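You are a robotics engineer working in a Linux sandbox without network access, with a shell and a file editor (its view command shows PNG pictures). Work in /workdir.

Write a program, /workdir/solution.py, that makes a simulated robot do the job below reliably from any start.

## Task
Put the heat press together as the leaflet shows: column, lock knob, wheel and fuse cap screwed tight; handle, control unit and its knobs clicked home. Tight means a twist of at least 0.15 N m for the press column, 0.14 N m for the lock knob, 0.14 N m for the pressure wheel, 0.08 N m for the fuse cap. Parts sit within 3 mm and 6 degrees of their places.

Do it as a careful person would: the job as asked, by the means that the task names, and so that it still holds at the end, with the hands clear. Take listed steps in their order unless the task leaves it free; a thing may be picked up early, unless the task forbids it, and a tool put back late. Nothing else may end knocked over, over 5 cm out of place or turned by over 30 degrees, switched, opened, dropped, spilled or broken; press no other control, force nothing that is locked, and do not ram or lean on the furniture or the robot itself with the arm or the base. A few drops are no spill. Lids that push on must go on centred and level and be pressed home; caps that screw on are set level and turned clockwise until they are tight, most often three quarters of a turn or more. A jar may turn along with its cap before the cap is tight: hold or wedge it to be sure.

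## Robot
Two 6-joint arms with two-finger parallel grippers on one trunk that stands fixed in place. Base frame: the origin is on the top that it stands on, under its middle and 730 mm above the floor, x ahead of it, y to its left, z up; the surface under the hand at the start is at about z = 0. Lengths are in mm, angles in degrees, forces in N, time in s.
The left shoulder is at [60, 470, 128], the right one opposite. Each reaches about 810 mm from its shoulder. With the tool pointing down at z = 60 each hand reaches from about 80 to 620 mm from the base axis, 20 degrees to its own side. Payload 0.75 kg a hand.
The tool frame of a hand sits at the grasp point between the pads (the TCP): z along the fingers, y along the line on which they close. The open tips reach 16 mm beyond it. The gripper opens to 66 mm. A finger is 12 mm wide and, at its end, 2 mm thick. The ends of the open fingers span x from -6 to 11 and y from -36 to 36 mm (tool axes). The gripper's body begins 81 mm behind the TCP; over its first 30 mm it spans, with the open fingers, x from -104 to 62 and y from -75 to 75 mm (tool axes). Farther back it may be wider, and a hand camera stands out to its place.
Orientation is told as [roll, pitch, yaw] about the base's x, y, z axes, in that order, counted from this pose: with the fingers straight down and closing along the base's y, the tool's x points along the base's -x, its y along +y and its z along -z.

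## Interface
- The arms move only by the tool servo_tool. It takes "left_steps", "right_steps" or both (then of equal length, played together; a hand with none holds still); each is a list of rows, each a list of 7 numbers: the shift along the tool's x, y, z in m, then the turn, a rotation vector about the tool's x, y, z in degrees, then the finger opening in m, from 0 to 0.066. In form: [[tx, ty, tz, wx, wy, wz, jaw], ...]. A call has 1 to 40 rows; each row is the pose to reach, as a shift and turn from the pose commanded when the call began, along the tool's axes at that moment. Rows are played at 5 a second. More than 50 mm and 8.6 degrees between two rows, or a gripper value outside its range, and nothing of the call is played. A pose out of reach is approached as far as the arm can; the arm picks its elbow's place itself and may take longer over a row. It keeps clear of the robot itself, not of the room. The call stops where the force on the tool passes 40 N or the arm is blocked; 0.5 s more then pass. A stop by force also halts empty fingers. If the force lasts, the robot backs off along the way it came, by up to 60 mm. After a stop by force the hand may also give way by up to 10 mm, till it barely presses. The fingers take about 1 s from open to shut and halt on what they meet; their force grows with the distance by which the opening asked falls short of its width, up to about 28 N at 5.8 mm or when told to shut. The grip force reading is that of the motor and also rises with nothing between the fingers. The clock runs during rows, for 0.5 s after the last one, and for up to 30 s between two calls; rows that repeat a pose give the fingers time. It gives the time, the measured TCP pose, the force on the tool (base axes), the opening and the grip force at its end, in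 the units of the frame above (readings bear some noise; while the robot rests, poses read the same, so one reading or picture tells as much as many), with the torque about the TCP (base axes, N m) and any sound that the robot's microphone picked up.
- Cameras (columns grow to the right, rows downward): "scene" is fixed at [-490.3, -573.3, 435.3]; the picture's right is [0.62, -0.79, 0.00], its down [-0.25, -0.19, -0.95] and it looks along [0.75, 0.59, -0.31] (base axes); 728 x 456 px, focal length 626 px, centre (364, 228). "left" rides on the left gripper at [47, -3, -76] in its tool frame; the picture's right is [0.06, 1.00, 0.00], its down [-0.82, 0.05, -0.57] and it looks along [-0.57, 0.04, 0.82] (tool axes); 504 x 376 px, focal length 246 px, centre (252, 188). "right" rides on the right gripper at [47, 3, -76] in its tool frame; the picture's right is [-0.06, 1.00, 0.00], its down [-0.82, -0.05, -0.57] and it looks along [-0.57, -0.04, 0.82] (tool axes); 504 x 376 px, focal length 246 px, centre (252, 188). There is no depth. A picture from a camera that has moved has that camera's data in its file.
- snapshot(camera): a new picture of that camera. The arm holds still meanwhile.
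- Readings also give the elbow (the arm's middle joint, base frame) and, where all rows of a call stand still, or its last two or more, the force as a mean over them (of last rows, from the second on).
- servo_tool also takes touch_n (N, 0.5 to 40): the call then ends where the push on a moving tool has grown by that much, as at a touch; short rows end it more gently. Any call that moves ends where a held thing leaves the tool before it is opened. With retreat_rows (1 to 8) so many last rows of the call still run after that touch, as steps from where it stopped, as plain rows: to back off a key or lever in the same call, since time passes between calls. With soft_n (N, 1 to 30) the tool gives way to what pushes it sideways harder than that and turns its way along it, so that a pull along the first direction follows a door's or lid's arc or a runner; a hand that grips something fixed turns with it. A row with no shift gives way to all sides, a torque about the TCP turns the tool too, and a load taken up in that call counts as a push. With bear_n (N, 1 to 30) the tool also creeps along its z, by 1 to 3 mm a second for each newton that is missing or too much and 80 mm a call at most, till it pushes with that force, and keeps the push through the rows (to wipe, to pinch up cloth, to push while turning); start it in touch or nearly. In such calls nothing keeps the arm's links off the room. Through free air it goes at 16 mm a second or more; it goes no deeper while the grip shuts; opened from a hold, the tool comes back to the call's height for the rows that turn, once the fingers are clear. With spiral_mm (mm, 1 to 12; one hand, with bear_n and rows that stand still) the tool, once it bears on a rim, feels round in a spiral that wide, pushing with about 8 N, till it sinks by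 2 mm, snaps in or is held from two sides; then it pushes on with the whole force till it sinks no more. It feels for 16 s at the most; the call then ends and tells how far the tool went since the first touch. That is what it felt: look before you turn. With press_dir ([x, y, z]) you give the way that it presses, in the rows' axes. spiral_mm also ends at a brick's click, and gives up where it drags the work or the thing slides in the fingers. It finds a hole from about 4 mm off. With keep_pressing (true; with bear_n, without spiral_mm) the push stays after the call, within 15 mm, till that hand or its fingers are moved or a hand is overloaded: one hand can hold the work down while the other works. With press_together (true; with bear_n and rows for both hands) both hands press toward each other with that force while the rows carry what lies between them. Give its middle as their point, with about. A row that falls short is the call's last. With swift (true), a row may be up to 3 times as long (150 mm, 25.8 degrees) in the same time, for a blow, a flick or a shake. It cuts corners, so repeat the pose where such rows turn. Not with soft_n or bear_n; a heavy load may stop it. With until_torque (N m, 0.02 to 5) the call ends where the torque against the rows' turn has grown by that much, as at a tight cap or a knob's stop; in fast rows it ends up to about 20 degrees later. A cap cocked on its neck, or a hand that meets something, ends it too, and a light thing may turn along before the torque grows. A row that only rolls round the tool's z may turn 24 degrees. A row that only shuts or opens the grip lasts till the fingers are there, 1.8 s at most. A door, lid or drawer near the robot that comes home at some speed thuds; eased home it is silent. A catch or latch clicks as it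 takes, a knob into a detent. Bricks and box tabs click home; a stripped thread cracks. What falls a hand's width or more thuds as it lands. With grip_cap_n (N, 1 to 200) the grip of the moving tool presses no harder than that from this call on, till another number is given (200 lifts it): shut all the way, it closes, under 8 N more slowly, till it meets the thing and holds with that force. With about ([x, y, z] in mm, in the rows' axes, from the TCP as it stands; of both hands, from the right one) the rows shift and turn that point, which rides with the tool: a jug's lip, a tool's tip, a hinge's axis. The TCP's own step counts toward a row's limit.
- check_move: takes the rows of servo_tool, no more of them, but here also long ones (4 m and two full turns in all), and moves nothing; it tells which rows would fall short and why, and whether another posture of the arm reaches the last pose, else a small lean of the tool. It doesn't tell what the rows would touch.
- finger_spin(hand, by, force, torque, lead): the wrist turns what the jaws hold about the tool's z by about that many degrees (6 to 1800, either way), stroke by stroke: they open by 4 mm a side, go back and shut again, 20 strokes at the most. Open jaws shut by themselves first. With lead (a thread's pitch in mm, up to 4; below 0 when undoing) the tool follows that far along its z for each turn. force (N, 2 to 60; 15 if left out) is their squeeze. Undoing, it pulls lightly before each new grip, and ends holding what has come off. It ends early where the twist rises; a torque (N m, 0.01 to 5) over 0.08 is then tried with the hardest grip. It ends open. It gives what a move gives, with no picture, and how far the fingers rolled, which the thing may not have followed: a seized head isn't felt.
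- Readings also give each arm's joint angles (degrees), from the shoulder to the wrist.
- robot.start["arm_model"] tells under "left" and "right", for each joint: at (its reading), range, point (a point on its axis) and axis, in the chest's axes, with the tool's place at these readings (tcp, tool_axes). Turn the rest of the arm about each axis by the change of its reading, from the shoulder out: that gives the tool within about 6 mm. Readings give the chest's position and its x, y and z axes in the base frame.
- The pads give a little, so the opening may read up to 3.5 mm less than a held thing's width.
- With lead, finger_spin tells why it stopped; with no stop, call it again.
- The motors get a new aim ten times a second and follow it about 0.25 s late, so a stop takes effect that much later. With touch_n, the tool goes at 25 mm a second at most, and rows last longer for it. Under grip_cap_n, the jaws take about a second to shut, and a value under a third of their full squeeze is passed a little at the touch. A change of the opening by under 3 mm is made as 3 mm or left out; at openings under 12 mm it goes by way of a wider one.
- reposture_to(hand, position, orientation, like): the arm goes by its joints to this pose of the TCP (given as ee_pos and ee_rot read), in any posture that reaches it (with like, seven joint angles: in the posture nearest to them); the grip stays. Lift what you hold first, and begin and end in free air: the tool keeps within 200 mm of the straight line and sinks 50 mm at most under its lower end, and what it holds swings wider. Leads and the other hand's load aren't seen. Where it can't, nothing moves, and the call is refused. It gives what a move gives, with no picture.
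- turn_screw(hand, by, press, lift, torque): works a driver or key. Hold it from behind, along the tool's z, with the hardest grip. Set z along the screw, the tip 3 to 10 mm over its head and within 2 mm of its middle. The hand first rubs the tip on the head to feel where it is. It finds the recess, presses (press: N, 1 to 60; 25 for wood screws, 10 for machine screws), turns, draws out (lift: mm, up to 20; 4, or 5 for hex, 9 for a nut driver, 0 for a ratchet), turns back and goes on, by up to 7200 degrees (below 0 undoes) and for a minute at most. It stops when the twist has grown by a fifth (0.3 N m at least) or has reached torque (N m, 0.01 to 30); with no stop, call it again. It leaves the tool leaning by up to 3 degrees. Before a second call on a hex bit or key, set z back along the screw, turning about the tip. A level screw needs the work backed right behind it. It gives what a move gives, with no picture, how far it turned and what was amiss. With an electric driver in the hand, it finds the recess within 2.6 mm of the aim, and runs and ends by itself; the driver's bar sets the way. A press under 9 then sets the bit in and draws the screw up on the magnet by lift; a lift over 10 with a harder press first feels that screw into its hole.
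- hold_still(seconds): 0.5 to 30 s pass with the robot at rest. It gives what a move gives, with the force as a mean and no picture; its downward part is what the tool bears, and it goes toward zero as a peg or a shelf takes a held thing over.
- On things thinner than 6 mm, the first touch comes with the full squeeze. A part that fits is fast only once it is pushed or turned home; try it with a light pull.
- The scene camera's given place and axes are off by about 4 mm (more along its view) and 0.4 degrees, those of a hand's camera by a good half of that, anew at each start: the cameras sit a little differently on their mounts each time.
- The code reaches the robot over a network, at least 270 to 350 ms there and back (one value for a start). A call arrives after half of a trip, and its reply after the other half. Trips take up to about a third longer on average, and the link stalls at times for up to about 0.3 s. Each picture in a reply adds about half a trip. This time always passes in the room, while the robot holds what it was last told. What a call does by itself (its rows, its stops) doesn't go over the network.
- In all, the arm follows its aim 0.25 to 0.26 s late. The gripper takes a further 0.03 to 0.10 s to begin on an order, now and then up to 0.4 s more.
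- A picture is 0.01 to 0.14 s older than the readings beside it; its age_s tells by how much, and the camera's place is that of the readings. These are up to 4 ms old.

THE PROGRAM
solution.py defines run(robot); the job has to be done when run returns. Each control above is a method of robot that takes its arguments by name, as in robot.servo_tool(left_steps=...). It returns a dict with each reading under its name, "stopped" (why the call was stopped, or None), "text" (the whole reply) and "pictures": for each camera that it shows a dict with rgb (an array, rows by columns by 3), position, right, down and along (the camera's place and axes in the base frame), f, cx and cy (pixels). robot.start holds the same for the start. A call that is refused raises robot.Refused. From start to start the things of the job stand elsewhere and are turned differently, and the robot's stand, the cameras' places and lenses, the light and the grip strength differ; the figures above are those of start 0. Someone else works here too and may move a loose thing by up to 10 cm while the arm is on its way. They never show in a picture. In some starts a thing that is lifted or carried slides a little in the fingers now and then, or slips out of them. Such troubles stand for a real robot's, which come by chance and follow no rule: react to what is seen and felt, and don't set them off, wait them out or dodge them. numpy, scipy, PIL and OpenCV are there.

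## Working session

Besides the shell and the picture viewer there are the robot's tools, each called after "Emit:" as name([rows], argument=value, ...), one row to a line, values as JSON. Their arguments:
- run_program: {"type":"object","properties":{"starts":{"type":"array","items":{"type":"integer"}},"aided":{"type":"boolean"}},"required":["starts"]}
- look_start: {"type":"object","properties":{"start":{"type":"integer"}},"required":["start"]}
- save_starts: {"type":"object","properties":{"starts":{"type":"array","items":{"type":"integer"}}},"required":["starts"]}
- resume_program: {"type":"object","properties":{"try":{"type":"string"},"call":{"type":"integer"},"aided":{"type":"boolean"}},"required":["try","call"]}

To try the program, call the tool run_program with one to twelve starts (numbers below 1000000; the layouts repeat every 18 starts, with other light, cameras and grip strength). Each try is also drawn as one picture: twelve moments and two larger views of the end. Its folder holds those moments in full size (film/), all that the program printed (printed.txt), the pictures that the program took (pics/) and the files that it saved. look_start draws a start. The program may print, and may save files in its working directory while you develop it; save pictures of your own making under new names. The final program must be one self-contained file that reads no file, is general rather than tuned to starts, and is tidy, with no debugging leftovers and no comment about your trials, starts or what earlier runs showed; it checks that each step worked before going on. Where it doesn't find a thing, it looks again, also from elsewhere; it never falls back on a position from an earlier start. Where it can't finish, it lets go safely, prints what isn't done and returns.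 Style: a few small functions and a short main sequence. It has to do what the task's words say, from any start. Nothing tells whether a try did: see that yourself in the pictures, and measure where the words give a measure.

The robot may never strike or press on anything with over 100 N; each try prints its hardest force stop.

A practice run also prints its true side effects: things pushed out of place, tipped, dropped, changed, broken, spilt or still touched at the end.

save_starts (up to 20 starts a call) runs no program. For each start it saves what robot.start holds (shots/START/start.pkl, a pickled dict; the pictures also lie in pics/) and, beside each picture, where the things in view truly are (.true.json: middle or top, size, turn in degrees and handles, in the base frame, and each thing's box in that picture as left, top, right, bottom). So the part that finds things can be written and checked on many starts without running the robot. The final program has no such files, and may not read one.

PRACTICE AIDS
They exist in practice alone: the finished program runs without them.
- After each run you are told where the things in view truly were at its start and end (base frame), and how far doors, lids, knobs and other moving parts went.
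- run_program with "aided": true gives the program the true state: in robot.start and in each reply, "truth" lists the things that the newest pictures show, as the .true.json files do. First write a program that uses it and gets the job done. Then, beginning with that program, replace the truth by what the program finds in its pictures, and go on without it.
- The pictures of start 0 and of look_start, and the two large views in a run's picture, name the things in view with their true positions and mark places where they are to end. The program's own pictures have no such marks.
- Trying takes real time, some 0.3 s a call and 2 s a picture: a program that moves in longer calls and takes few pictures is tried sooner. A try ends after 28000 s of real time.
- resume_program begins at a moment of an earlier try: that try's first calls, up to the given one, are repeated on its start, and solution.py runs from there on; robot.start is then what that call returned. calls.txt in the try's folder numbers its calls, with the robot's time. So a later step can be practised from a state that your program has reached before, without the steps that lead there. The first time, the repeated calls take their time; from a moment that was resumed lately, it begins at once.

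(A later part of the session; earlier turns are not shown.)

```bash
cd /workdir && wc src/* && cat src/a_geom.py src/b_shape.py src/c_parts.py
```

```text
  126   522  4079 src/a_geom.py
   63   375  2803 src/b_shape.py
  114   907  6906 src/c_parts.py
  219  1323 10462 src/d_fit.py
  237  1395 11813 src/e_hand.py
  114   648  5776 src/f_scene.py
  299  1973 14935 src/g_plan.py
  228  1289 10987 src/h_work.py
  217  1406 10814 src/i_find.py
   96   436  3836 src/j_main.py
 1713 10274 82411 total
"""Puts the heat press together in the order of its leaflet.

Lengths are in mm and angles in degrees; a pose is a 4 x 4 matrix. Every part is found in the
hand cameras' pictures by fitting its outline, and the same fits correct the arms' readings.
"""
from contextlib import suppress
from dataclasses import dataclass, field
from functools import cache, partial
from itertools import groupby, islice, product

import cv2
import numpy as np
from scipy.spatial.transform import Rotation

# ---------------------------------------------------------------- poses

RAD = np.pi / 180
UP = np.array([0., 0., 1.])
norm = np.linalg.norm


def rotation(vector):
    return cv2.Rodrigues(np.asarray(vector, float) * RAD)[0]


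def rotation_vector(matrix):
    return Rotation.from_matrix(matrix[:3, :3]).as_rotvec(degrees=True)


def pose(place=(0, 0, 0), axes=np.eye(3)):
    result = np.eye(4)
    result[:3, :3], result[:3, 3] = axes, place
    return result


def shift(x=0., y=0., z=0.):
    return pose((x, y, z))


def turn(x=0., y=0., z=0.):
    return pose(axes=rotation((x, y, z)))


def inverse(frame):
    return pose(-frame[:3, :3].T @ frame[:3, 3], frame[:3, :3].T)


def apply(frame, points):
    return np.asarray(points) @ frame[:3, :3].T + frame[:3, 3]


def from_twist(twist):
    return pose(twist[:3], rotation(twist[3:]))


def to_twist(frame):
    return np.r_[frame[:3, 3], rotation_vector(frame)]


def unit(vectors):
    return vectors / (norm(vectors, axis=-1, keepdims=True) + 1e-12)


def heading(vector):
    return np.arctan2(vector[1], vector[0]) / RAD


def angle_between(a, b):
    return np.arccos(np.clip(unit(a) @ unit(b), -1, 1)) / RAD


def spread(sigmas, frame=np.eye(4)):
    """Covariance of a twist of the frame, from deviations along and about the outer axes."""
    axes = np.kron(np.eye(2), frame[:3, :3])
    return axes.T @ np.diag(np.square(sigmas, dtype=float)) @ axes


# ---------------------------------------------------------------- kinematics

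UPPER_ARM, UPPER_ARM_BEND, FOREARM, WRIST_TO_TCP = 305.85, 11.23, 300., 199.8
# The joints are kept off their stops, the straight elbow and the straight wrist.
JOINT_RANGE = np.array([[-170, -100, 20, -120, 8, -173], [170, 68, 176, 120, 125, 173]])
SIGN = {"left": -1, "right": 1}
SHOULDER = {side: np.array([60., -470. * sign, 128.]) for side, sign in SIGN.items()}
TOOL_DOWN = turn(y=180)


def joint_frames(side, q):
    """The frames behind the six joints, and the tool's."""
    sign = SIGN[side]
    waist = pose(SHOULDER[side]) @ turn(z=sign * q[0])
    upper = waist @ turn(y=q[1] + UPPER_ARM_BEND)
    fore = upper @ shift(z=UPPER_ARM) @ turn(y=q[2] - UPPER_ARM_BEND)
    roll = fore @ shift(z=FOREARM) @ turn(z=sign * q[3])
    pitch = roll @ turn(y=q[4])
    spin = pitch @ turn(z=sign * q[5])
    return np.array([waist, upper, fore, roll, pitch, spin, spin @ shift(z=WRIST_TO_TCP)])


def joint_angles(side, tool):
    """The elbow-up posture for a tool pose; the elbow comes out straight if it is too far."""
    wrist = tool[:3, 3] - WRIST_TO_TCP * tool[:3, 2] - SHOULDER[side]
    span = norm(wrist)
    lean = np.arctan2(np.hypot(*wrist[:2]), wrist[2]) / RAD
    lift, drop = (np.arccos(np.clip((a * a + span * span - b * b) / (2 * a * span), -1, 1)) / RAD
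                  for a, b in ((UPPER_ARM, FOREARM), (FOREARM, UPPER_ARM)))
    m = (rotation(UP * heading(wrist)) @ rotation((0, lean + drop, 0))).T @ tool[:3, :3]
    sign = SIGN[side]
    return np.array([sign * heading(wrist), lean - lift - UPPER_ARM_BEND,
                     lift + drop + UPPER_ARM_BEND, sign * heading(m[:, 2]),
                     np.arccos(min(m[2, 2], 1)) / RAD, sign * heading((-m[2, 0], m[2, 1]))])


def within_range(q, margin=0):
    return bool(np.all(q > JOINT_RANGE[0] + margin) and np.all(q < JOINT_RANGE[1] - margin))


def comfortable(q):
    return within_range(q, np.array([7, 5, 15, 7, 7, 7]))


def read_pose(reply, side):
    axes = Rotation.from_euler("xyz", reply[side + "_ee_rot"], degrees=True).as_matrix()
    return pose(reply[side + "_ee_pos"], axes) @ TOOL_DOWN


# ---------------------------------------------------------------- shapes

COLOURS = {"pale": (190, 190, 190), "teal": (50, 135, 142), "black": (50, 50, 53),
           "hole": (20, 35, 38), "red": (190, 68, 60), "blue": (55, 92, 180),
           "orange": (225, 135, 55), "gold": (160, 130, 45), "wood": (185, 148, 100),
           "yellow": (225, 185, 70), "metal": (170, 170, 175), "white": (215, 212, 205),
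           "mirror": (np.nan,) * 3}
CIRCLE = 1.005 * np.array([(np.cos(a), np.sin(a)) for a in np.arange(24) * np.pi / 12]) / 2
SQUARE = np.array([(1, 1), (-1, 1), (-1, -1), (1, -1)]) / 2


@dataclass(eq=False)
class Solid:
    """A convex solid between a lower and an upper outline."""
    colour: str
    lower: np.ndarray
    upper: np.ndarray

    def __post_init__(self):
        lower, upper, count = self.lower, self.upper, len(self.lower)
        next_lower, next_upper = np.roll(lower, -1, 0), np.roll(upper, -1, 0)
        sides = unit(np.cross(next_lower - lower, upper - lower))
        self.normals = np.vstack([sides, UP, -UP])
        self.offsets = np.r_[(sides * lower).sum(1), upper[0, 2], -lower[0, 2]]
        self.corners = np.vstack([lower, upper])
        self.centre = self.corners.mean(0)
        self.radius = norm(self.corners - self.centre, axis=1).max()
        up, sharp = np.tile(UP, (count, 1)), np.ones(count)
        # An edge is its two ends, the normals of its two faces and whether it is a crease.
        self.edges = np.c_[upper, next_upper, sides, up, sharp]
        if upper[0, 2] - lower[0, 2] > .5:
            self.edges = np.vstack([
                self.edges, np.c_[lower, next_lower, sides, -up, sharp],
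                np.c_[lower, upper, sides, np.roll(sides, 1, 0), sharp * (count == 4)]])


def prism(colour, outline, z0, z1, at=(0, 0), top=None):
    rings = (outline, z0), (outline if top is None else top, z1)
    return Solid(colour, *(np.c_[np.add(ring, at), np.full(len(ring), z)] for ring, z in rings))


def box(colour, length, width, z0, z1, at=(0, 0)):
    return prism(colour, SQUARE * (length, width), z0, z1, at)


def drum(colour, diameter, z0, z1, at=(0, 0), top=None):
    return prism(colour, CIRCLE * diameter, z0, z1, at, CIRCLE * (top or diameter))


def rim(colour, length, width, wall, z0, z1, at=(0, 0)):
    x, y = at
    return [solid for k in (-.5, .5) for solid in (
        box(colour, wall, width, z0, z1, (x + k * (length - wall), y)),
        box(colour, length, wall, z0, z1, (x, y + k * (width - wall))))]


def finger(side, opening):
    def outline(x0, x1, y0, y1):
        return (np.array([(x1, y1), (x0, y1), (x0, y0), (x1, y0)]) * (1, side))[::side]
    return prism("black", outline(-14.4, 17.4, 3.87, 19.2), -25, 14.25, (0, side * opening / 2),
                 top=outline(-.3, 9.7, -.06, 1.46))


# ---------------------------------------------------------------- the kit

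@dataclass(eq=False)
class Part:
    """A part stands on z = 0 of its own frame and is gripped across its y."""
    name: str
    shape: list
    carrier: "Part" = None      # the part that gives it its place
    seat: np.ndarray = None     # that place, in the carrier's frame
    entry: float = 0.           # how far above the seat it meets the carrier
    rest: float = 0.            # how far above the seat it is first let go
    width: float = 0.           # between the fingers
    hold: float = 0.            # height of the grip
    weight: float = 0.          # N
    squeeze: float = 200.       # N that the grip may have
    turns: int = 24             # in how many ways round its z it looks the same
    reversible: bool = False    # whether it is the same end for end
    pitch: float = 0.           # of its thread
    twist: float = 0.           # N m that make it tight
    pressed: bool = False
    stand: tuple = ()           # the wooden block that it comes in

    def __post_init__(self):
        self.corners = np.vstack([solid.corners for solid in self.shape])
        self.size = np.ptp(self.corners, axis=0)
        self.long = self.size[0] > 60
        self.top = UP * self.corners[:, 2].max()
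        edges = np.vstack([solid.edges for solid in self.shape])
        points = np.linspace(edges[:, :3], edges[:, 3:6], 30).reshape(-1, 3)
        self.cloud = points[np.unique(points // 6, axis=0, return_index=True)[1]]
        self.bearers = [self.carrier, *self.carrier.bearers] if self.carrier else []
        self.opening = min(self.width + 10, 66)
        self.spins = [turn(z=360 * k / self.turns) for k in range(self.turns)]
        self.spins += [pose(self.top) @ turn(y=180) @ spin for spin in self.spins if self.reversible]


def dial(colour, x):
    return [drum(colour, 30.9, 46.6, 46.65, (x, 0)), drum("white", 25.1, 46.6, 46.7, (x, 0)),
            drum("metal", 5.9, 46.6, 56.5, (x, 0))]


ARM_OUTLINE = np.array([(75, 14.2), (66, 20), (-66, 20), (-75, 14.2)])
ARROW = np.array([(46.7, 0), (32.4, 8.2), (32.4, -8.2)])
BOSS, POST, SOCKET = (-40, 65), (-40, -45), (78.6, -10)
ARM_HOLE = np.array([55., 0, 0])        # for the column
COLUMN_SHOULDER = 27.       # how far above its seat the press arm meets the column's full width

BASE = Part("base", [
    box("teal", 239.1, 209.2, 6.5, 12.4), drum("teal", 41.8, 12.4, 44.4, BOSS),
    drum("hole", 14.7, 44.4, 44.45, BOSS), box("teal", 69.2, 39.3, 12.4, 42.5, POST),
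    box("metal", 49, 22.4, 42.5, 48.2, POST), *rim("black", 63.2, 117.5, 3, 12.4, 20, SOCKET)],
    turns=1)
COLUMN = Part("press column", [
    drum("metal", 14, 0, 12), drum("metal", 23.7, 12, 114), drum("metal", 23.7, 114, 118, top=8),
    drum("metal", 7.8, 118, 131.2)],
    BASE, shift(*BOSS, 33.4), entry=11, rest=8, width=24, hold=100, weight=2, pitch=2, twist=.15,
    stand=(box("wood", 40.3, 40.3, -2, 11.8),))
TUBE = Part("spacer tube", [drum("black", 34.9, .5, 78.5)],
            COLUMN, shift(z=11.6), entry=119, width=35, hold=62, weight=.7, reversible=True)
PLATEN = Part("lower platen", [
    box("mirror", 119.2, 55.5, .5, 15.85), box("metal", 119.2, 55.5, 15.85, 15.9),
    *rim("metal", 119.2, 55.5, 2.6, 15.9, 18.5),
    *(box("black", .05, 50.3, 15.9, 18.45, (x, 0)) for x in (-56.97, 56.97))],
    BASE, shift(*POST, 40.3), entry=8.5, width=56, hold=12, weight=2, turns=2)
PAD = Part("silicone pad", [box("red", 112.9, 48.9, .7, 10.8)],
           BASE, shift(*POST, 56), entry=3.5, width=49, hold=12, weight=.5, squeeze=8, turns=2)
HEAD = Part("heater head", [
    box("black", 114, 53.9, .7, 4), box("black", 111.7, 50.2, 4, 29), box("metal", 12, 12, 29, 82),
    drum("metal", 7, 82, 96.7), prism("yellow", ARROW, 29, 29.05), prism("yellow", -ARROW, 29, 29.05)],
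    BASE, shift(*POST, 68), entry=8, width=12, hold=66, weight=2, turns=2)
SPRING = Part("coil spring", [drum("gold", 23.9, .7, 23)],
              HEAD, shift(z=30), entry=67, width=24, hold=14, reversible=True)
ARM = Part("press arm", [
    prism("teal", np.vstack([ARM_OUTLINE, -ARM_OUTLINE]), .5, 26), drum("hole", 10.1, 26, 26.05),
    drum("hole", 24.3, 26, 26.05, (55, 0)), box("hole", 12.4, 12.4, 26, 26.05, (-55, 0))],
    BASE, shift(-40, 10, 124) @ turn(z=90), entry=41, width=40, hold=14, weight=2, turns=1)
WHEEL = Part("pressure wheel", [drum("orange", 18, 0, 7), drum("orange", 45.2, 7, 20.8)],
             ARM, shift(-55, 0, 26), entry=15, rest=5, width=46, hold=15, pitch=1.25, twist=.14)
LOCK = Part("lock knob", [drum("black", 18, 0, 7), drum("black", 31.3, 7, 21.2)],
            ARM, shift(55, 0, 26.5), entry=15, rest=7.5, width=32, hold=15, pitch=1.25, twist=.14)
ROD = Part("handle rod", [drum("metal", 9.8, 0, 84.5)],
           ARM, shift(z=8), entry=18, rest=1, width=10, hold=66, pressed=True, reversible=True,
           stand=(box("wood", 30.2, 30.2, 0, 20.4),))
GRIP = Part("handle grip", [
    drum("black", 23.9, 0, 20), drum("black", 23.9, 20, 39, top=26.7), drum("black", 26.7, 39, 43.5, top=26.1),
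    drum("black", 26.1, 43.5, 45.7, top=20.5), drum("hole", 9.5, -.05, 0)],
    ROD, shift(z=65), entry=20, rest=1, width=24, hold=17, pressed=True)
UNIT = Part("control unit", [
    box("white", 110.4, 56.3, .5, 46.6), *dial("red", -36), *dial("blue", 2),
    drum("gold", 13.4, 46.6, 52, (38.1, 0)), drum("hole", 7.8, 52, 52.05, (38.1, 0))],
    BASE, shift(*SOCKET, 13) @ turn(z=90), entry=7.5, rest=1, width=56, hold=32, weight=1.5,
    turns=1, pressed=True)
FUSE = Part("fuse", [drum("metal", 6, 0, 32)],
            UNIT, shift(38.1, 0, 22), entry=30, rest=24.5, width=6, hold=28, pressed=True,
            reversible=True, stand=(box("wood", 24.2, 24.2, 0, 12.4),))
TIME_KNOB = Part("time knob", [drum("blue", 21.5, .6, 15.4)],
                 UNIT, shift(2, 0, 47), entry=10, rest=1, width=22, hold=11, pressed=True)
HEAT_KNOB = Part("heat knob", [drum("red", 21.5, .6, 15.4)],
                 UNIT, shift(-36, 0, 47), entry=10, rest=1, width=22, hold=11, pressed=True)
CAP = Part("fuse cap", [drum("black", 20.4, .6, 13.4)],
           UNIT, shift(38.1, 0, 47), entry=8, rest=2, width=21, hold=10.5, pitch=1.25, twist=.08)
LEAFLET_ORDER = [COLUMN, TUBE, PLATEN, PAD, HEAD, SPRING, ARM, WHEEL, LOCK, ROD, GRIP, UNIT, FUSE,
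                 TIME_KNOB, HEAT_KNOB, CAP]
TRAYS = [Part("tray", [box("pale", 320, 260, 0, 5), *rim("white", 320, 260, 4, 5, 22)], turns=2)
         for _ in range(2)]
PARTS = [BASE, *LEAFLET_ORDER, *TRAYS]

# What the hands keep away from: the wall and the robot's own feet, and the leaflet behind the base.
ROOM = [box("pale", 1200, 100, 0, 900, (300, -675)), drum("black", 110, 0, 700)] + [
    drum("black", diameter, 0, height, at[:2])
    for at in SHOULDER.values() for diameter, height in ((220, 30), (130, 150))]
LEAFLET = [box("pale", 24, 500, 0, 34 * (k + 1), (531 + 24 * k, 0)) for k in range(8)]
```

```bash
cd /workdir && cat src/d_fit.py src/e_hand.py
```

```text
# ---------------------------------------------------------------- fitting outlines to pictures

def channel_sum(values):
    return values[..., 0] + values[..., 1] + values[..., 2]


def tint(rgb):
    """Log brightness and two hues, which shade hardly changes."""
    rgb = np.asarray(rgb, np.float32)
    total = np.maximum(channel_sum(rgb), 0) + 40
    return np.stack([.35 * np.log(total), 2 * (rgb[..., 0] - rgb[..., 1]) / total,
                     2 * (rgb[..., 2] - rgb[..., 1]) / total], -1)


TINTS = tint(list(COLOURS.values()))


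def white_balanced(rgb):
    """The picture with its greys made neutral and about as bright as the table."""
    pixels = rgb[::3, ::3].reshape(-1, 3).astype(float)
    low, high = pixels.min(1), pixels.max(1)
    greys = pixels[(low > 70) & (high < 250) & (low > .68 * high)]
    if len(greys) < 50:
        return rgb.astype(np.float32)
    cast = np.median(greys / greys.mean(1, keepdims=True), 0)
    return (rgb / cast / np.clip(np.percentile(greys, 60) / 195, .75, 1.2)).astype(np.float32)


class View:
    """A hand camera's picture with the posture in which it was taken."""

    def __init__(self, hand, picture):
        self.hand, self.q, self.opening = hand, hand.q, hand.width
        self.image = white_balanced(picture["rgb"])
        self.focal, self.centre = picture["f"], np.array([picture["cx"], picture["cy"]]) - .5
        self.hidden = self.finger_mask()

    @property
    def tool(self):
        return self.hand.frames(self.q)[-1]

    @property
    def camera(self):
        return self.tool @ self.hand.mount

    def pixels(self, points):
        return self.centre + self.focal * points[..., :2] / np.maximum(points[..., 2:], 1)

    def rays(self, pixels):
        return unit(np.c_[(pixels - self.centre) / self.focal, np.ones(len(pixels))])

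    def shows(self, pixels):
        size = np.array(self.hidden.shape[::-1])
        u, v = np.clip(pixels.round(), 0, size - 1).astype(int).T
        return (pixels > 3).all(1) & (pixels < size - 4).all(1) & (self.hidden[v, u] == 0)

    def finger_mask(self):
        blade = [(-.3, 0, 14.3), (9.7, 0, 14.3), (9.7, 1.5, 14.3), (20.5, 26, -40),
                 (-26, 7, -58), (-26, 60, -58), (20, 40, -55)]
        knuckle = [(19, 12, -29), (21, 17, -33), (22, 30, -33), (22, 50, -35), (10, 8, -55),
                   (20, 50, -55)]
        mask = np.zeros(self.image.shape[:2], np.uint8)
        for corners, side in product((blade, knuckle), (1, -1)):
            corners = np.add(corners, (0, self.opening / 2, 0)) * (1, side, 1)
            outline = self.pixels(apply(inverse(self.hand.mount), corners))
            cv2.fillConvexPoly(mask, cv2.convexHull(outline.round().astype(np.int32)), 1)
        return cv2.dilate(mask, np.ones((7, 7), np.uint8))


def cast_rays(scene, rays):
    """Distance and colour of what each ray meets first; the scene is in the camera's frame."""
    depth, colour = np.full(len(rays), np.inf), np.zeros(len(rays), int)
    for shape, frame in scene:
        eye, along = inverse(frame)[:3, 3], rays @ frame[:3, :3]
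        for solid in shape:
            offset = solid.centre - eye
            near = np.flatnonzero(offset @ offset - (along @ offset) ** 2 < solid.radius ** 2)
            slope = along[near] @ solid.normals.T + 1e-12
            cut = (solid.offsets - solid.normals @ eye) / slope
            entry = np.where(slope < 0, cut, -np.inf).max(1)
            hit = (entry < np.where(slope > 0, cut, np.inf).min(1)) & (entry > 0) \
                & (entry < depth[near])
            depth[near[hit]], colour[near[hit]] = entry[hit], list(COLOURS).index(solid.colour)
    return depth, colour


@dataclass
class Outline:
    """Points on a shape's visible edges, their normals in the picture and the step in tint there."""
    points: np.ndarray
    pixels: np.ndarray
    normals: np.ndarray
    steps: np.ndarray
    border: np.ndarray


def visible_outline(view, shape, frame, others, gap=3):
    edges = np.vstack([solid.edges for solid in shape])
    to_eye = inverse(frame)[:3, 3] - (edges[:, :3] + edges[:, 3:6]) / 2
    first, second = ((edges[:, k:k + 3] * to_eye).sum(1) > 0 for k in (6, 9))
    drawn = (first != second) | (first & second & (edges[:, 12] > 0))
    span = edges[:, 3:6] - edges[:, :3]
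    length = norm(np.cross(span, to_eye), axis=1) / (to_eye ** 2).sum(1) * view.focal / gap * drawn
    ends = np.cumsum(length)
    marks = np.arange(.5, ends[-1])
    edge = np.searchsorted(ends, marks)
    points = edges[edge, 3:6] - ((ends[edge] - marks) / length[edge])[:, None] * span[edge]
    seen = apply(frame, points)
    keep = (seen[:, 2] > 15) & view.shows(view.pixels(seen))
    points, seen, edge = points[keep], seen[keep], edge[keep]
    pixels = view.pixels(seen)
    normals = unit(view.pixels(apply(frame, points + 1e-3 * span[edge])) - pixels)[:, ::-1] * (1, -1)
    rays = view.rays(np.vstack([pixels, pixels - .7 * normals, pixels + .7 * normals]))
    depth, colour = (a.reshape(3, -1) for a in cast_rays([(shape, frame), *others], rays))
    keep = depth[0] > norm(seen, axis=1) - .6
    return Outline(points[keep], pixels[keep], normals[keep],
                   np.nan_to_num(TINTS[colour[2]] - TINTS[colour[1]])[keep], (colour[1] != colour[2])[keep])


def edge_scores(outline, change):
    """From 0 to 1, how well changes of tint (points x places x 3) match the outline's edges."""
    size = norm(outline.steps, axis=1)[:, None]
    coloured = (change * outline.steps[:, None]).sum(2) / (size ** 2 + 1e-6)
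    plain = np.where(outline.border, .7, .35)[:, None] * np.tanh(norm(change, axis=2) / .08)
    return np.where(size > .15, np.tanh(2.5 * np.maximum(coloured, 0)), plain)


def sample(image, pixels):
    return cv2.remap(image, pixels.astype(np.float32), None, cv2.INTER_LINEAR,
                     borderMode=cv2.BORDER_REPLICATE)


def best_slide(view, outline, reach):
    """The shift in the picture that lays the outline best on the edges there."""
    stride = max(reach / 16, 1)
    steps = np.arange(-reach, reach + .1, stride)
    slides = np.stack(np.meshgrid(steps, steps), -1).reshape(-1, 2)
    tints = tint(cv2.GaussianBlur(view.image, (0, 0), .7))
    places, across = outline.pixels[:, None] + slides, outline.normals[:, None] * (.7 + .6 * stride)
    scores = edge_scores(outline, sample(tints, places + across) - sample(tints, places - across))
    scores = np.where(sample(view.hidden, places) > 0, .2, scores).mean(0)
    return slides[np.argmax(scores * (1 - .15 * (slides ** 2).sum(1) / reach ** 2))]


def nearest_edges(view, outline, reach):
    """For each outline point the best edge across it: its distance in pixels and its score."""
    steps = np.arange(-reach - 1.5, reach + 1.6, .5)
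    places = outline.pixels[:, None] + outline.normals[:, None] * steps[:, None]
    along = outline.normals[:, None, ::-1] * (1, -1)
    profile = sum(sample(view.image, places + k * along) for k in (-1, 0, 1)) / 3
    profile = cv2.GaussianBlur(profile, (5, 1), 1)
    contrast, tints = norm(profile[:, 4:] - profile[:, :-4], axis=2), tint(profile)
    before, here, after = contrast[:, :-2], contrast[:, 1:-1], contrast[:, 2:]
    scores = edge_scores(outline, tints[:, 6:] - tints[:, :-6])
    scores *= (here >= before) & (here > after) & (sample(view.hidden, places)[:, 3:-3] == 0)
    peaks = steps[3:-3] + .25 * (before - after) / np.minimum(before - 2 * here + after, -1e-6)
    best = np.arange(len(scores)), np.argmax(scores * np.exp(-.4 * (steps[3:-3] / reach) ** 2), 1)
    return np.clip(peaks[best], -reach - 1, reach + 1), scores[best]


def pixel_jacobian(view, frame, points, directions):
    """How far the points move in the picture along the directions with a twist of the frame."""
    seen = apply(frame, points)
    slope = np.c_[directions, -(directions * seen[:, :2]).sum(1) / seen[:, 2]]
    slope = (slope * view.focal / seen[:, 2:]) @ frame[:3, :3]
    return np.c_[slope, np.cross(points, slope) * RAD]


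@dataclass
class Fit:
    """A fitted pose, what the picture tells about its twist, and the share of edges found."""
    pose: np.ndarray
    information: np.ndarray
    quality: float = 0.
    count: int = 0

    @property
    def good(self):
        return self.quality > .5 and self.quality * self.count > 8


def snap_to_edges(view, shape, guess, covariance, others, reaches):
    """Moves a shape from the guess, as far as the covariance allows, onto edges ever nearer."""
    to_camera = inverse(view.camera)
    others = [(other, to_camera @ frame) for other, frame in others]
    start, prior, twist = to_camera @ guess, np.linalg.inv(covariance), np.zeros(6)
    for reach in reaches:
        frame = start @ from_twist(twist)
        outline = visible_outline(view, shape, frame, others)
        if len(outline.points) < 8:
            return Fit(guess, np.zeros((6, 6)))
        jacobian = pixel_jacobian(view, frame, outline.points, outline.normals)
        doubt = 1.5 + 2.5 * np.sqrt(((jacobian @ covariance) * jacobian).sum(1).mean())
        if reach is None:
            slide = best_slide(view, outline, min(doubt, 45))
            gaps, scores, reach = outline.normals @ slide, np.ones(len(jacobian)), 100
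        else:
            reach = min(reach, np.ceil(doubt))
            gaps, scores = nearest_edges(view, outline, reach)
        step = np.zeros(6)
        for scale in np.maximum(reach * np.array([.6, .4, .25, .2]), .45):
            weights = scores ** 2 / (1 + ((gaps - jacobian @ step) / scale) ** 2) / min(scale, 1) / 2
            information = jacobian.T @ (jacobian * weights[:, None])
            step = np.linalg.solve(information + prior, jacobian.T @ (weights * gaps) - prior @ twist)
        twist = to_twist(from_twist(twist) @ from_twist(step))
    found = ((np.abs(gaps - jacobian @ step) < 1) & (scores > .25))[outline.border]
    surprise = max(twist @ prior @ twist - 6, 0) / 150
    return Fit(guess @ from_twist(twist), information, found.sum() / (len(found) + 1) - surprise, len(found))


def fit(view, shape, guess, covariance, others=()):
    """Fits a shape by a wide search and, unless that is convincing, also by a narrow one."""
    wide = snap_to_edges(view, shape, guess, covariance, others, (None, 8, 5, 3, 2, 1.5))
    if wide.quality > .85 or not wide.count:
        return wide
    narrow = snap_to_edges(view, shape, guess, covariance, others, (3, 2, 2, 1.5))
    return max(wide, narrow, key=lambda each: each.quality)


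# ---------------------------------------------------------------- the hands

PAD_POINT = np.array([4., 0., 9.])      # where the fingers hold a part, in the tool's frame
FINGERTIP = np.array([6., 0., 15.])
# An arm's errors: six joint offsets, then the twists of its shoulder and of its camera's mount.
ERROR_SIGMAS = np.array([.6, .6, .6, 3, 2, 3, 4, 4, 3, .6, .6, .3, 1.6, 1.6, 2.2, .2, .2, .2])
DRIFT_SIGMAS = np.r_[np.zeros(6), .4, .4, .15, np.zeros(9)]     # from one posture to the next
# By how much friction keeps each joint behind its command.
JOINT_LAG = np.array([.15, .4, .2, .18, .3, .25])
JOINT_GIVE = np.array([1.33, .216, .252, 5.4, 1.55, 5.5])       # degrees for a N m


class Trouble(Exception):
    """A step did not go as planned."""


def picture_pose(picture):
    u, _, v = np.linalg.svd(np.column_stack([picture[k] for k in ("right", "down", "along")]))
    return pose(picture["position"], u @ v)


class Hand:
    """One arm, steered by its joints. Poses that it takes and gives are true ones, not readings."""

    def __init__(self, robot, side):
        self.robot, self.side, self.jaw, self.command = robot, side, 66., None
        self.errors, self.heard, self.shunned = np.zeros(18), "", []
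        self.other = self.load = self.grasp = self.source = None
        self.given_mount = inverse(read_pose(robot.start, side)) \
            @ picture_pose(robot.start["pictures"][side])
        self.read(robot.start)

    @property
    def mount(self):
        return self.given_mount @ from_twist(self.errors[12:])

    @property
    def footing(self):
        return pose(SHOULDER[self.side]) @ from_twist(self.errors[6:12]) @ pose(-SHOULDER[self.side])

    @property
    def tool(self):
        return self.frames(self.q)[-1]

    @property
    def clicked(self):
        return "heard: snap" in self.heard.split("heard: pop")[-1]

    def grips(self, part):
        return abs(self.width - part.width) < 4

    def frames(self, q):
        return self.footing @ joint_frames(self.side, q + self.errors[:6])

    def posture(self, tool):
        return joint_angles(self.side, inverse(self.footing) @ tool) - self.errors[:6]

    def error_jacobian(self, q, frame):
        """The twist of a frame that rides on the camera, for a unit of each of the arm's errors."""
        frames, sign, zero = self.frames(q), SIGN[self.side], np.zeros((3, 3))
        camera = frames[-1] @ self.mount
        joints = [sign * frames[k, :3, 2] if k in (0, 3, 5) else frames[k, :3, 1] for k in range(6)]
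        axes = np.vstack([joints, zero, np.eye(3), zero, camera[:3, :3].T])
        pivots = np.vstack([frames[:6, :3, 3], [frames[0, :3, 3]] * 6, [camera[:3, 3]] * 6])
        slides = np.vstack([zero, zero, np.eye(3), zero, camera[:3, :3].T, zero])
        slides += np.cross(axes, frame[:3, 3] - pivots) * RAD
        return np.c_[slides @ frame[:3, :3], axes @ frame[:3, :3]].T

    def read(self, reply):
        self.q = joint_angles(self.side, read_pose(reply, self.side))
        self.width, self.angles = reply[self.side + "_width"], list(reply[self.side + "_joint angles"])
        self.force = np.array(reply[self.side + "_wrist_force"])
        self.torque = np.array(reply[self.side + "_torque"])
        self.heard += reply["text"]

    def call(self, control, **arguments):
        try:
            reply = control(**arguments)
        except self.robot.Refused as refusal:
            raise Trouble(f"a move of the {self.side} hand was refused") from refusal
        self.read(reply)
        return reply

    def look(self):
        reply = self.robot.snapshot(camera=self.side)
        self.heard += reply["text"]
        return View(self, reply["pictures"][self.side])

    def levers(self, q, point):
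        """How far a point of the tool moves for a degree of each joint."""
        frame = pose(apply(self.frames(q)[-1], point))
        return self.error_jacobian(q, frame)[:3, :6].T

    def give(self, q, point):
        """How far the joints give under a newton that pulls a point of the tool down."""
        return -JOINT_GIVE * self.levers(q, point)[:, 2] / RAD / 1000

    def aim(self, q, motion):
        """The command under which the joints come to rest at q, moving in the given directions."""
        upper, fore = np.sin((q[1] + UPPER_ARM_BEND) * RAD), np.sin((q[1] + q[2]) * RAD)
        sag = np.array([0, 1.1 * upper + .65 * fore, .42 * fore, 0, 0, 0])
        if self.load:
            sag += self.load.weight * self.give(q, PAD_POINT)
        return q - sag + (JOINT_LAG + .5 * np.abs(sag)) * np.sign(motion)

    def take_command(self):
        """Makes the commanded pose known by commanding the present one anew."""
        command = self.aim(self.q, 0)
        tool = joint_frames(self.side, command)[-1]
        angles = Rotation.from_matrix((tool @ TOOL_DOWN)[:3, :3]).as_euler("xyz", degrees=True)
        self.call(self.robot.reposture_to, hand=self.side, position=tool[:3, 3].tolist(),
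                  orientation=angles.tolist(), like=self.angles)
        self.command = command

    def steps(self, rows, jaw):
        """Joint commands as the robot takes them: as steps of the tool from the last command."""
        back = inverse(joint_frames(self.side, self.command)[-1])
        twists = [to_twist(back @ joint_frames(self.side, q)[-1]) for q in rows]
        return {self.side + "_steps": [np.r_[t[:3] / 1000, t[3:], jaw / 1000].tolist() for t in twists]}

    def allows(self, tools, jaw):
        """Whether the robot would let the hand go to these poses, near as they are to its own body."""
        if self.command is None:
            self.take_command()
        rows = [self.posture(tool) for tool in tools]
        rows = self.between(self.command, rows[0], 150) + rows[1:]
        return "fall short" not in self.robot.check_move(**self.steps(rows, jaw))["text"]

    def play(self, commands, **options):
        """Plays joint commands, split into rows that are short enough. Tells why it stopped."""
        if self.command is None:
            self.take_command()
        rows = [self.command]
        for command in commands:
            rows += self.between(rows[-1], command, 48) or [command]
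        for first in range(1, len(rows), 40):
            batch = rows[first:first + 40]
            reply = self.call(self.robot.servo_tool, **self.steps(batch, self.jaw), **options)
            if reply["stopped"] or "out of reach" in reply["text"]:
                self.other.command = None       # a stop resets the commands of both arms
                self.take_command()
                return reply["stopped"] or "out of reach"
            self.command = batch[-1]
        played(self, rows)  #D
        return None

    def follow(self, postures, rest=3, bear=0.):
        """Moves through the postures, taking up each joint's friction and bearing down by some N."""
        path = np.array([self.q, *postures])
        motions = np.diff(path, axis=0) * (np.ptp(path, axis=0) > .03)
        commands = [self.aim(q, motion) + bear * self.give(q, PAD_POINT)
                    for q, motion in zip(path, [motions[0], *motions])]
        return self.play(commands + commands[-1:] * rest)

    def line(self, tool, pace=10.):
        """Moves the tool in a straight line, by pace mm a row."""
        start = self.tool
        twist = to_twist(inverse(start) @ tool)
        count = int(max(norm(twist[:3]) / pace, norm(twist[3:]) / 7)) + 1
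        return self.follow([self.posture(start @ from_twist(twist * k / count))
                            for k in range(1, count + 1)])

    def between(self, start, goal, pace=42.):
        """Postures a row apart that turn all joints evenly from the start to the goal."""
        frames = [joint_frames(self.side, q)[-1] for q in np.linspace(start, goal, 5)]
        steps = 4 * np.array([to_twist(inverse(a) @ b) for a, b in zip(frames, frames[1:])])
        degrees = pace / (2.2 if np.array_equal(start[:5], goal[:5]) else 5.8)
        count = max(norm(steps[:, :3], axis=1).max() / pace, norm(steps[:, 3:], axis=1).max() / degrees)
        return list(np.linspace(start, goal, int(np.ceil(count - 1e-6)) + 1)[1:])

    def lowered(self, q, depth):
        """The posture in which the shoulder alone has taken the tool down by so much."""
        return q - np.eye(6)[1] * depth / self.levers(q, PAD_POINT)[1, 2]

    def dip(self, depth):
        """Lowers the tool by the shoulder alone, with 10 N at most; the other joints stay as they are."""
        goal, most = self.lowered(self.q, depth), 10 * self.give(self.q, PAD_POINT)[1]
        self.follow(np.linspace(self.q, goal, 3 + int(abs(depth) / 2))[1:], rest=2)
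        for _ in range(3):
            short = (goal - self.q)[1] * np.sign(depth)
            more = min(short, most - (self.command - self.aim(self.q, depth))[1] * np.sign(depth))
            if more > .12:
                self.play([self.command + np.eye(6)[1] * more * np.sign(depth)] * 3)

    def settle(self, target, point, tolerance):
        """Nudges the wrist till a dip would bring a point of the tool down on the target."""
        for _ in range(8):
            levers = self.levers(self.q, point)
            slant = (np.eye(3) - np.outer(UP, levers[1] / levers[1, 2]))[:, :2]
            levers, miss = levers @ slant, (apply(self.tool, point) - target) @ slant
            settling(miss, _, tolerance)  #D
            if norm(miss) < tolerance:
                return
            if norm(miss) > 3:
                self.line(shift(*-miss) @ self.tool)
                continue
            eager = levers * np.array([.002, 0, .002, 1, 1, 0])[:, None]
            motion = eager @ np.linalg.solve(levers.T @ eager + .01 * np.eye(2), -miss)
            motion *= np.abs(motion) * norm(levers, axis=1) > .15
            goal = self.q + motion
            if self.play([self.aim(goal, motion)] * 4 + [self.aim(goal, 0)]):
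                return

    def hover(self, tool, height, point, tolerance):
        """Goes to where a dip by about the height will bring the tool to this pose."""
        with suppress(Trouble):     # the commanded pose drifts a little from call to call
            self.take_command()
        above = self.frames(self.lowered(self.posture(tool), -height))[-1]
        miss = apply(above, point) - apply(self.tool, point)
        if max(norm(miss[:2]) / 3, abs(miss[2]) / 3, norm(rotation_vector(inverse(above) @ self.tool))) > 1:
            self.line(above, pace=5)
        if (sunk := (above - self.tool)[2, 3]) > 3:
            self.dip(-sunk)
        self.settle(apply(tool, point), point, tolerance)

    def push(self, point, bottom, most=32):
        """Presses a point of the tool straight down, as hard as it takes, till it snaps or is at the bottom."""
        start, force = self.tool, -4 * UP
        miss = apply(start, point) - bottom
        while miss[2] > 0 and -force[2] <= most and not self.clicked:
            q = self.posture(pose(bottom + miss[2] * UP - apply(start, point)) @ start)
            levers = self.levers(q, point)
            give = JOINT_GIVE[:, None] * levers / RAD / 1000
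            goal = self.aim(q, -give[:, 2].round(3)) + give @ force
            if self.play([*np.linspace(self.command, goal, 4)[1:], goal, goal]):
                break
            before, miss = miss[2], apply(self.tool, point) - bottom
            P("   push", force, self.force, miss)  #D
            aside = .85 * force[:2] - .6 * np.linalg.solve((levers.T @ give)[:2, :2], miss[:2])
            force = np.r_[np.clip(aside, -4, 4), force[2] - 3 * (before - miss[2] < .7)]
        self.play(np.linspace(self.command, self.aim(self.q, 0), 5)[1:])

    def set_jaw(self, opening, **options):
        self.jaw = float(np.clip(opening, 0, 66))
        self.play([self.aim(self.q, 0)] * 5, **options)
```

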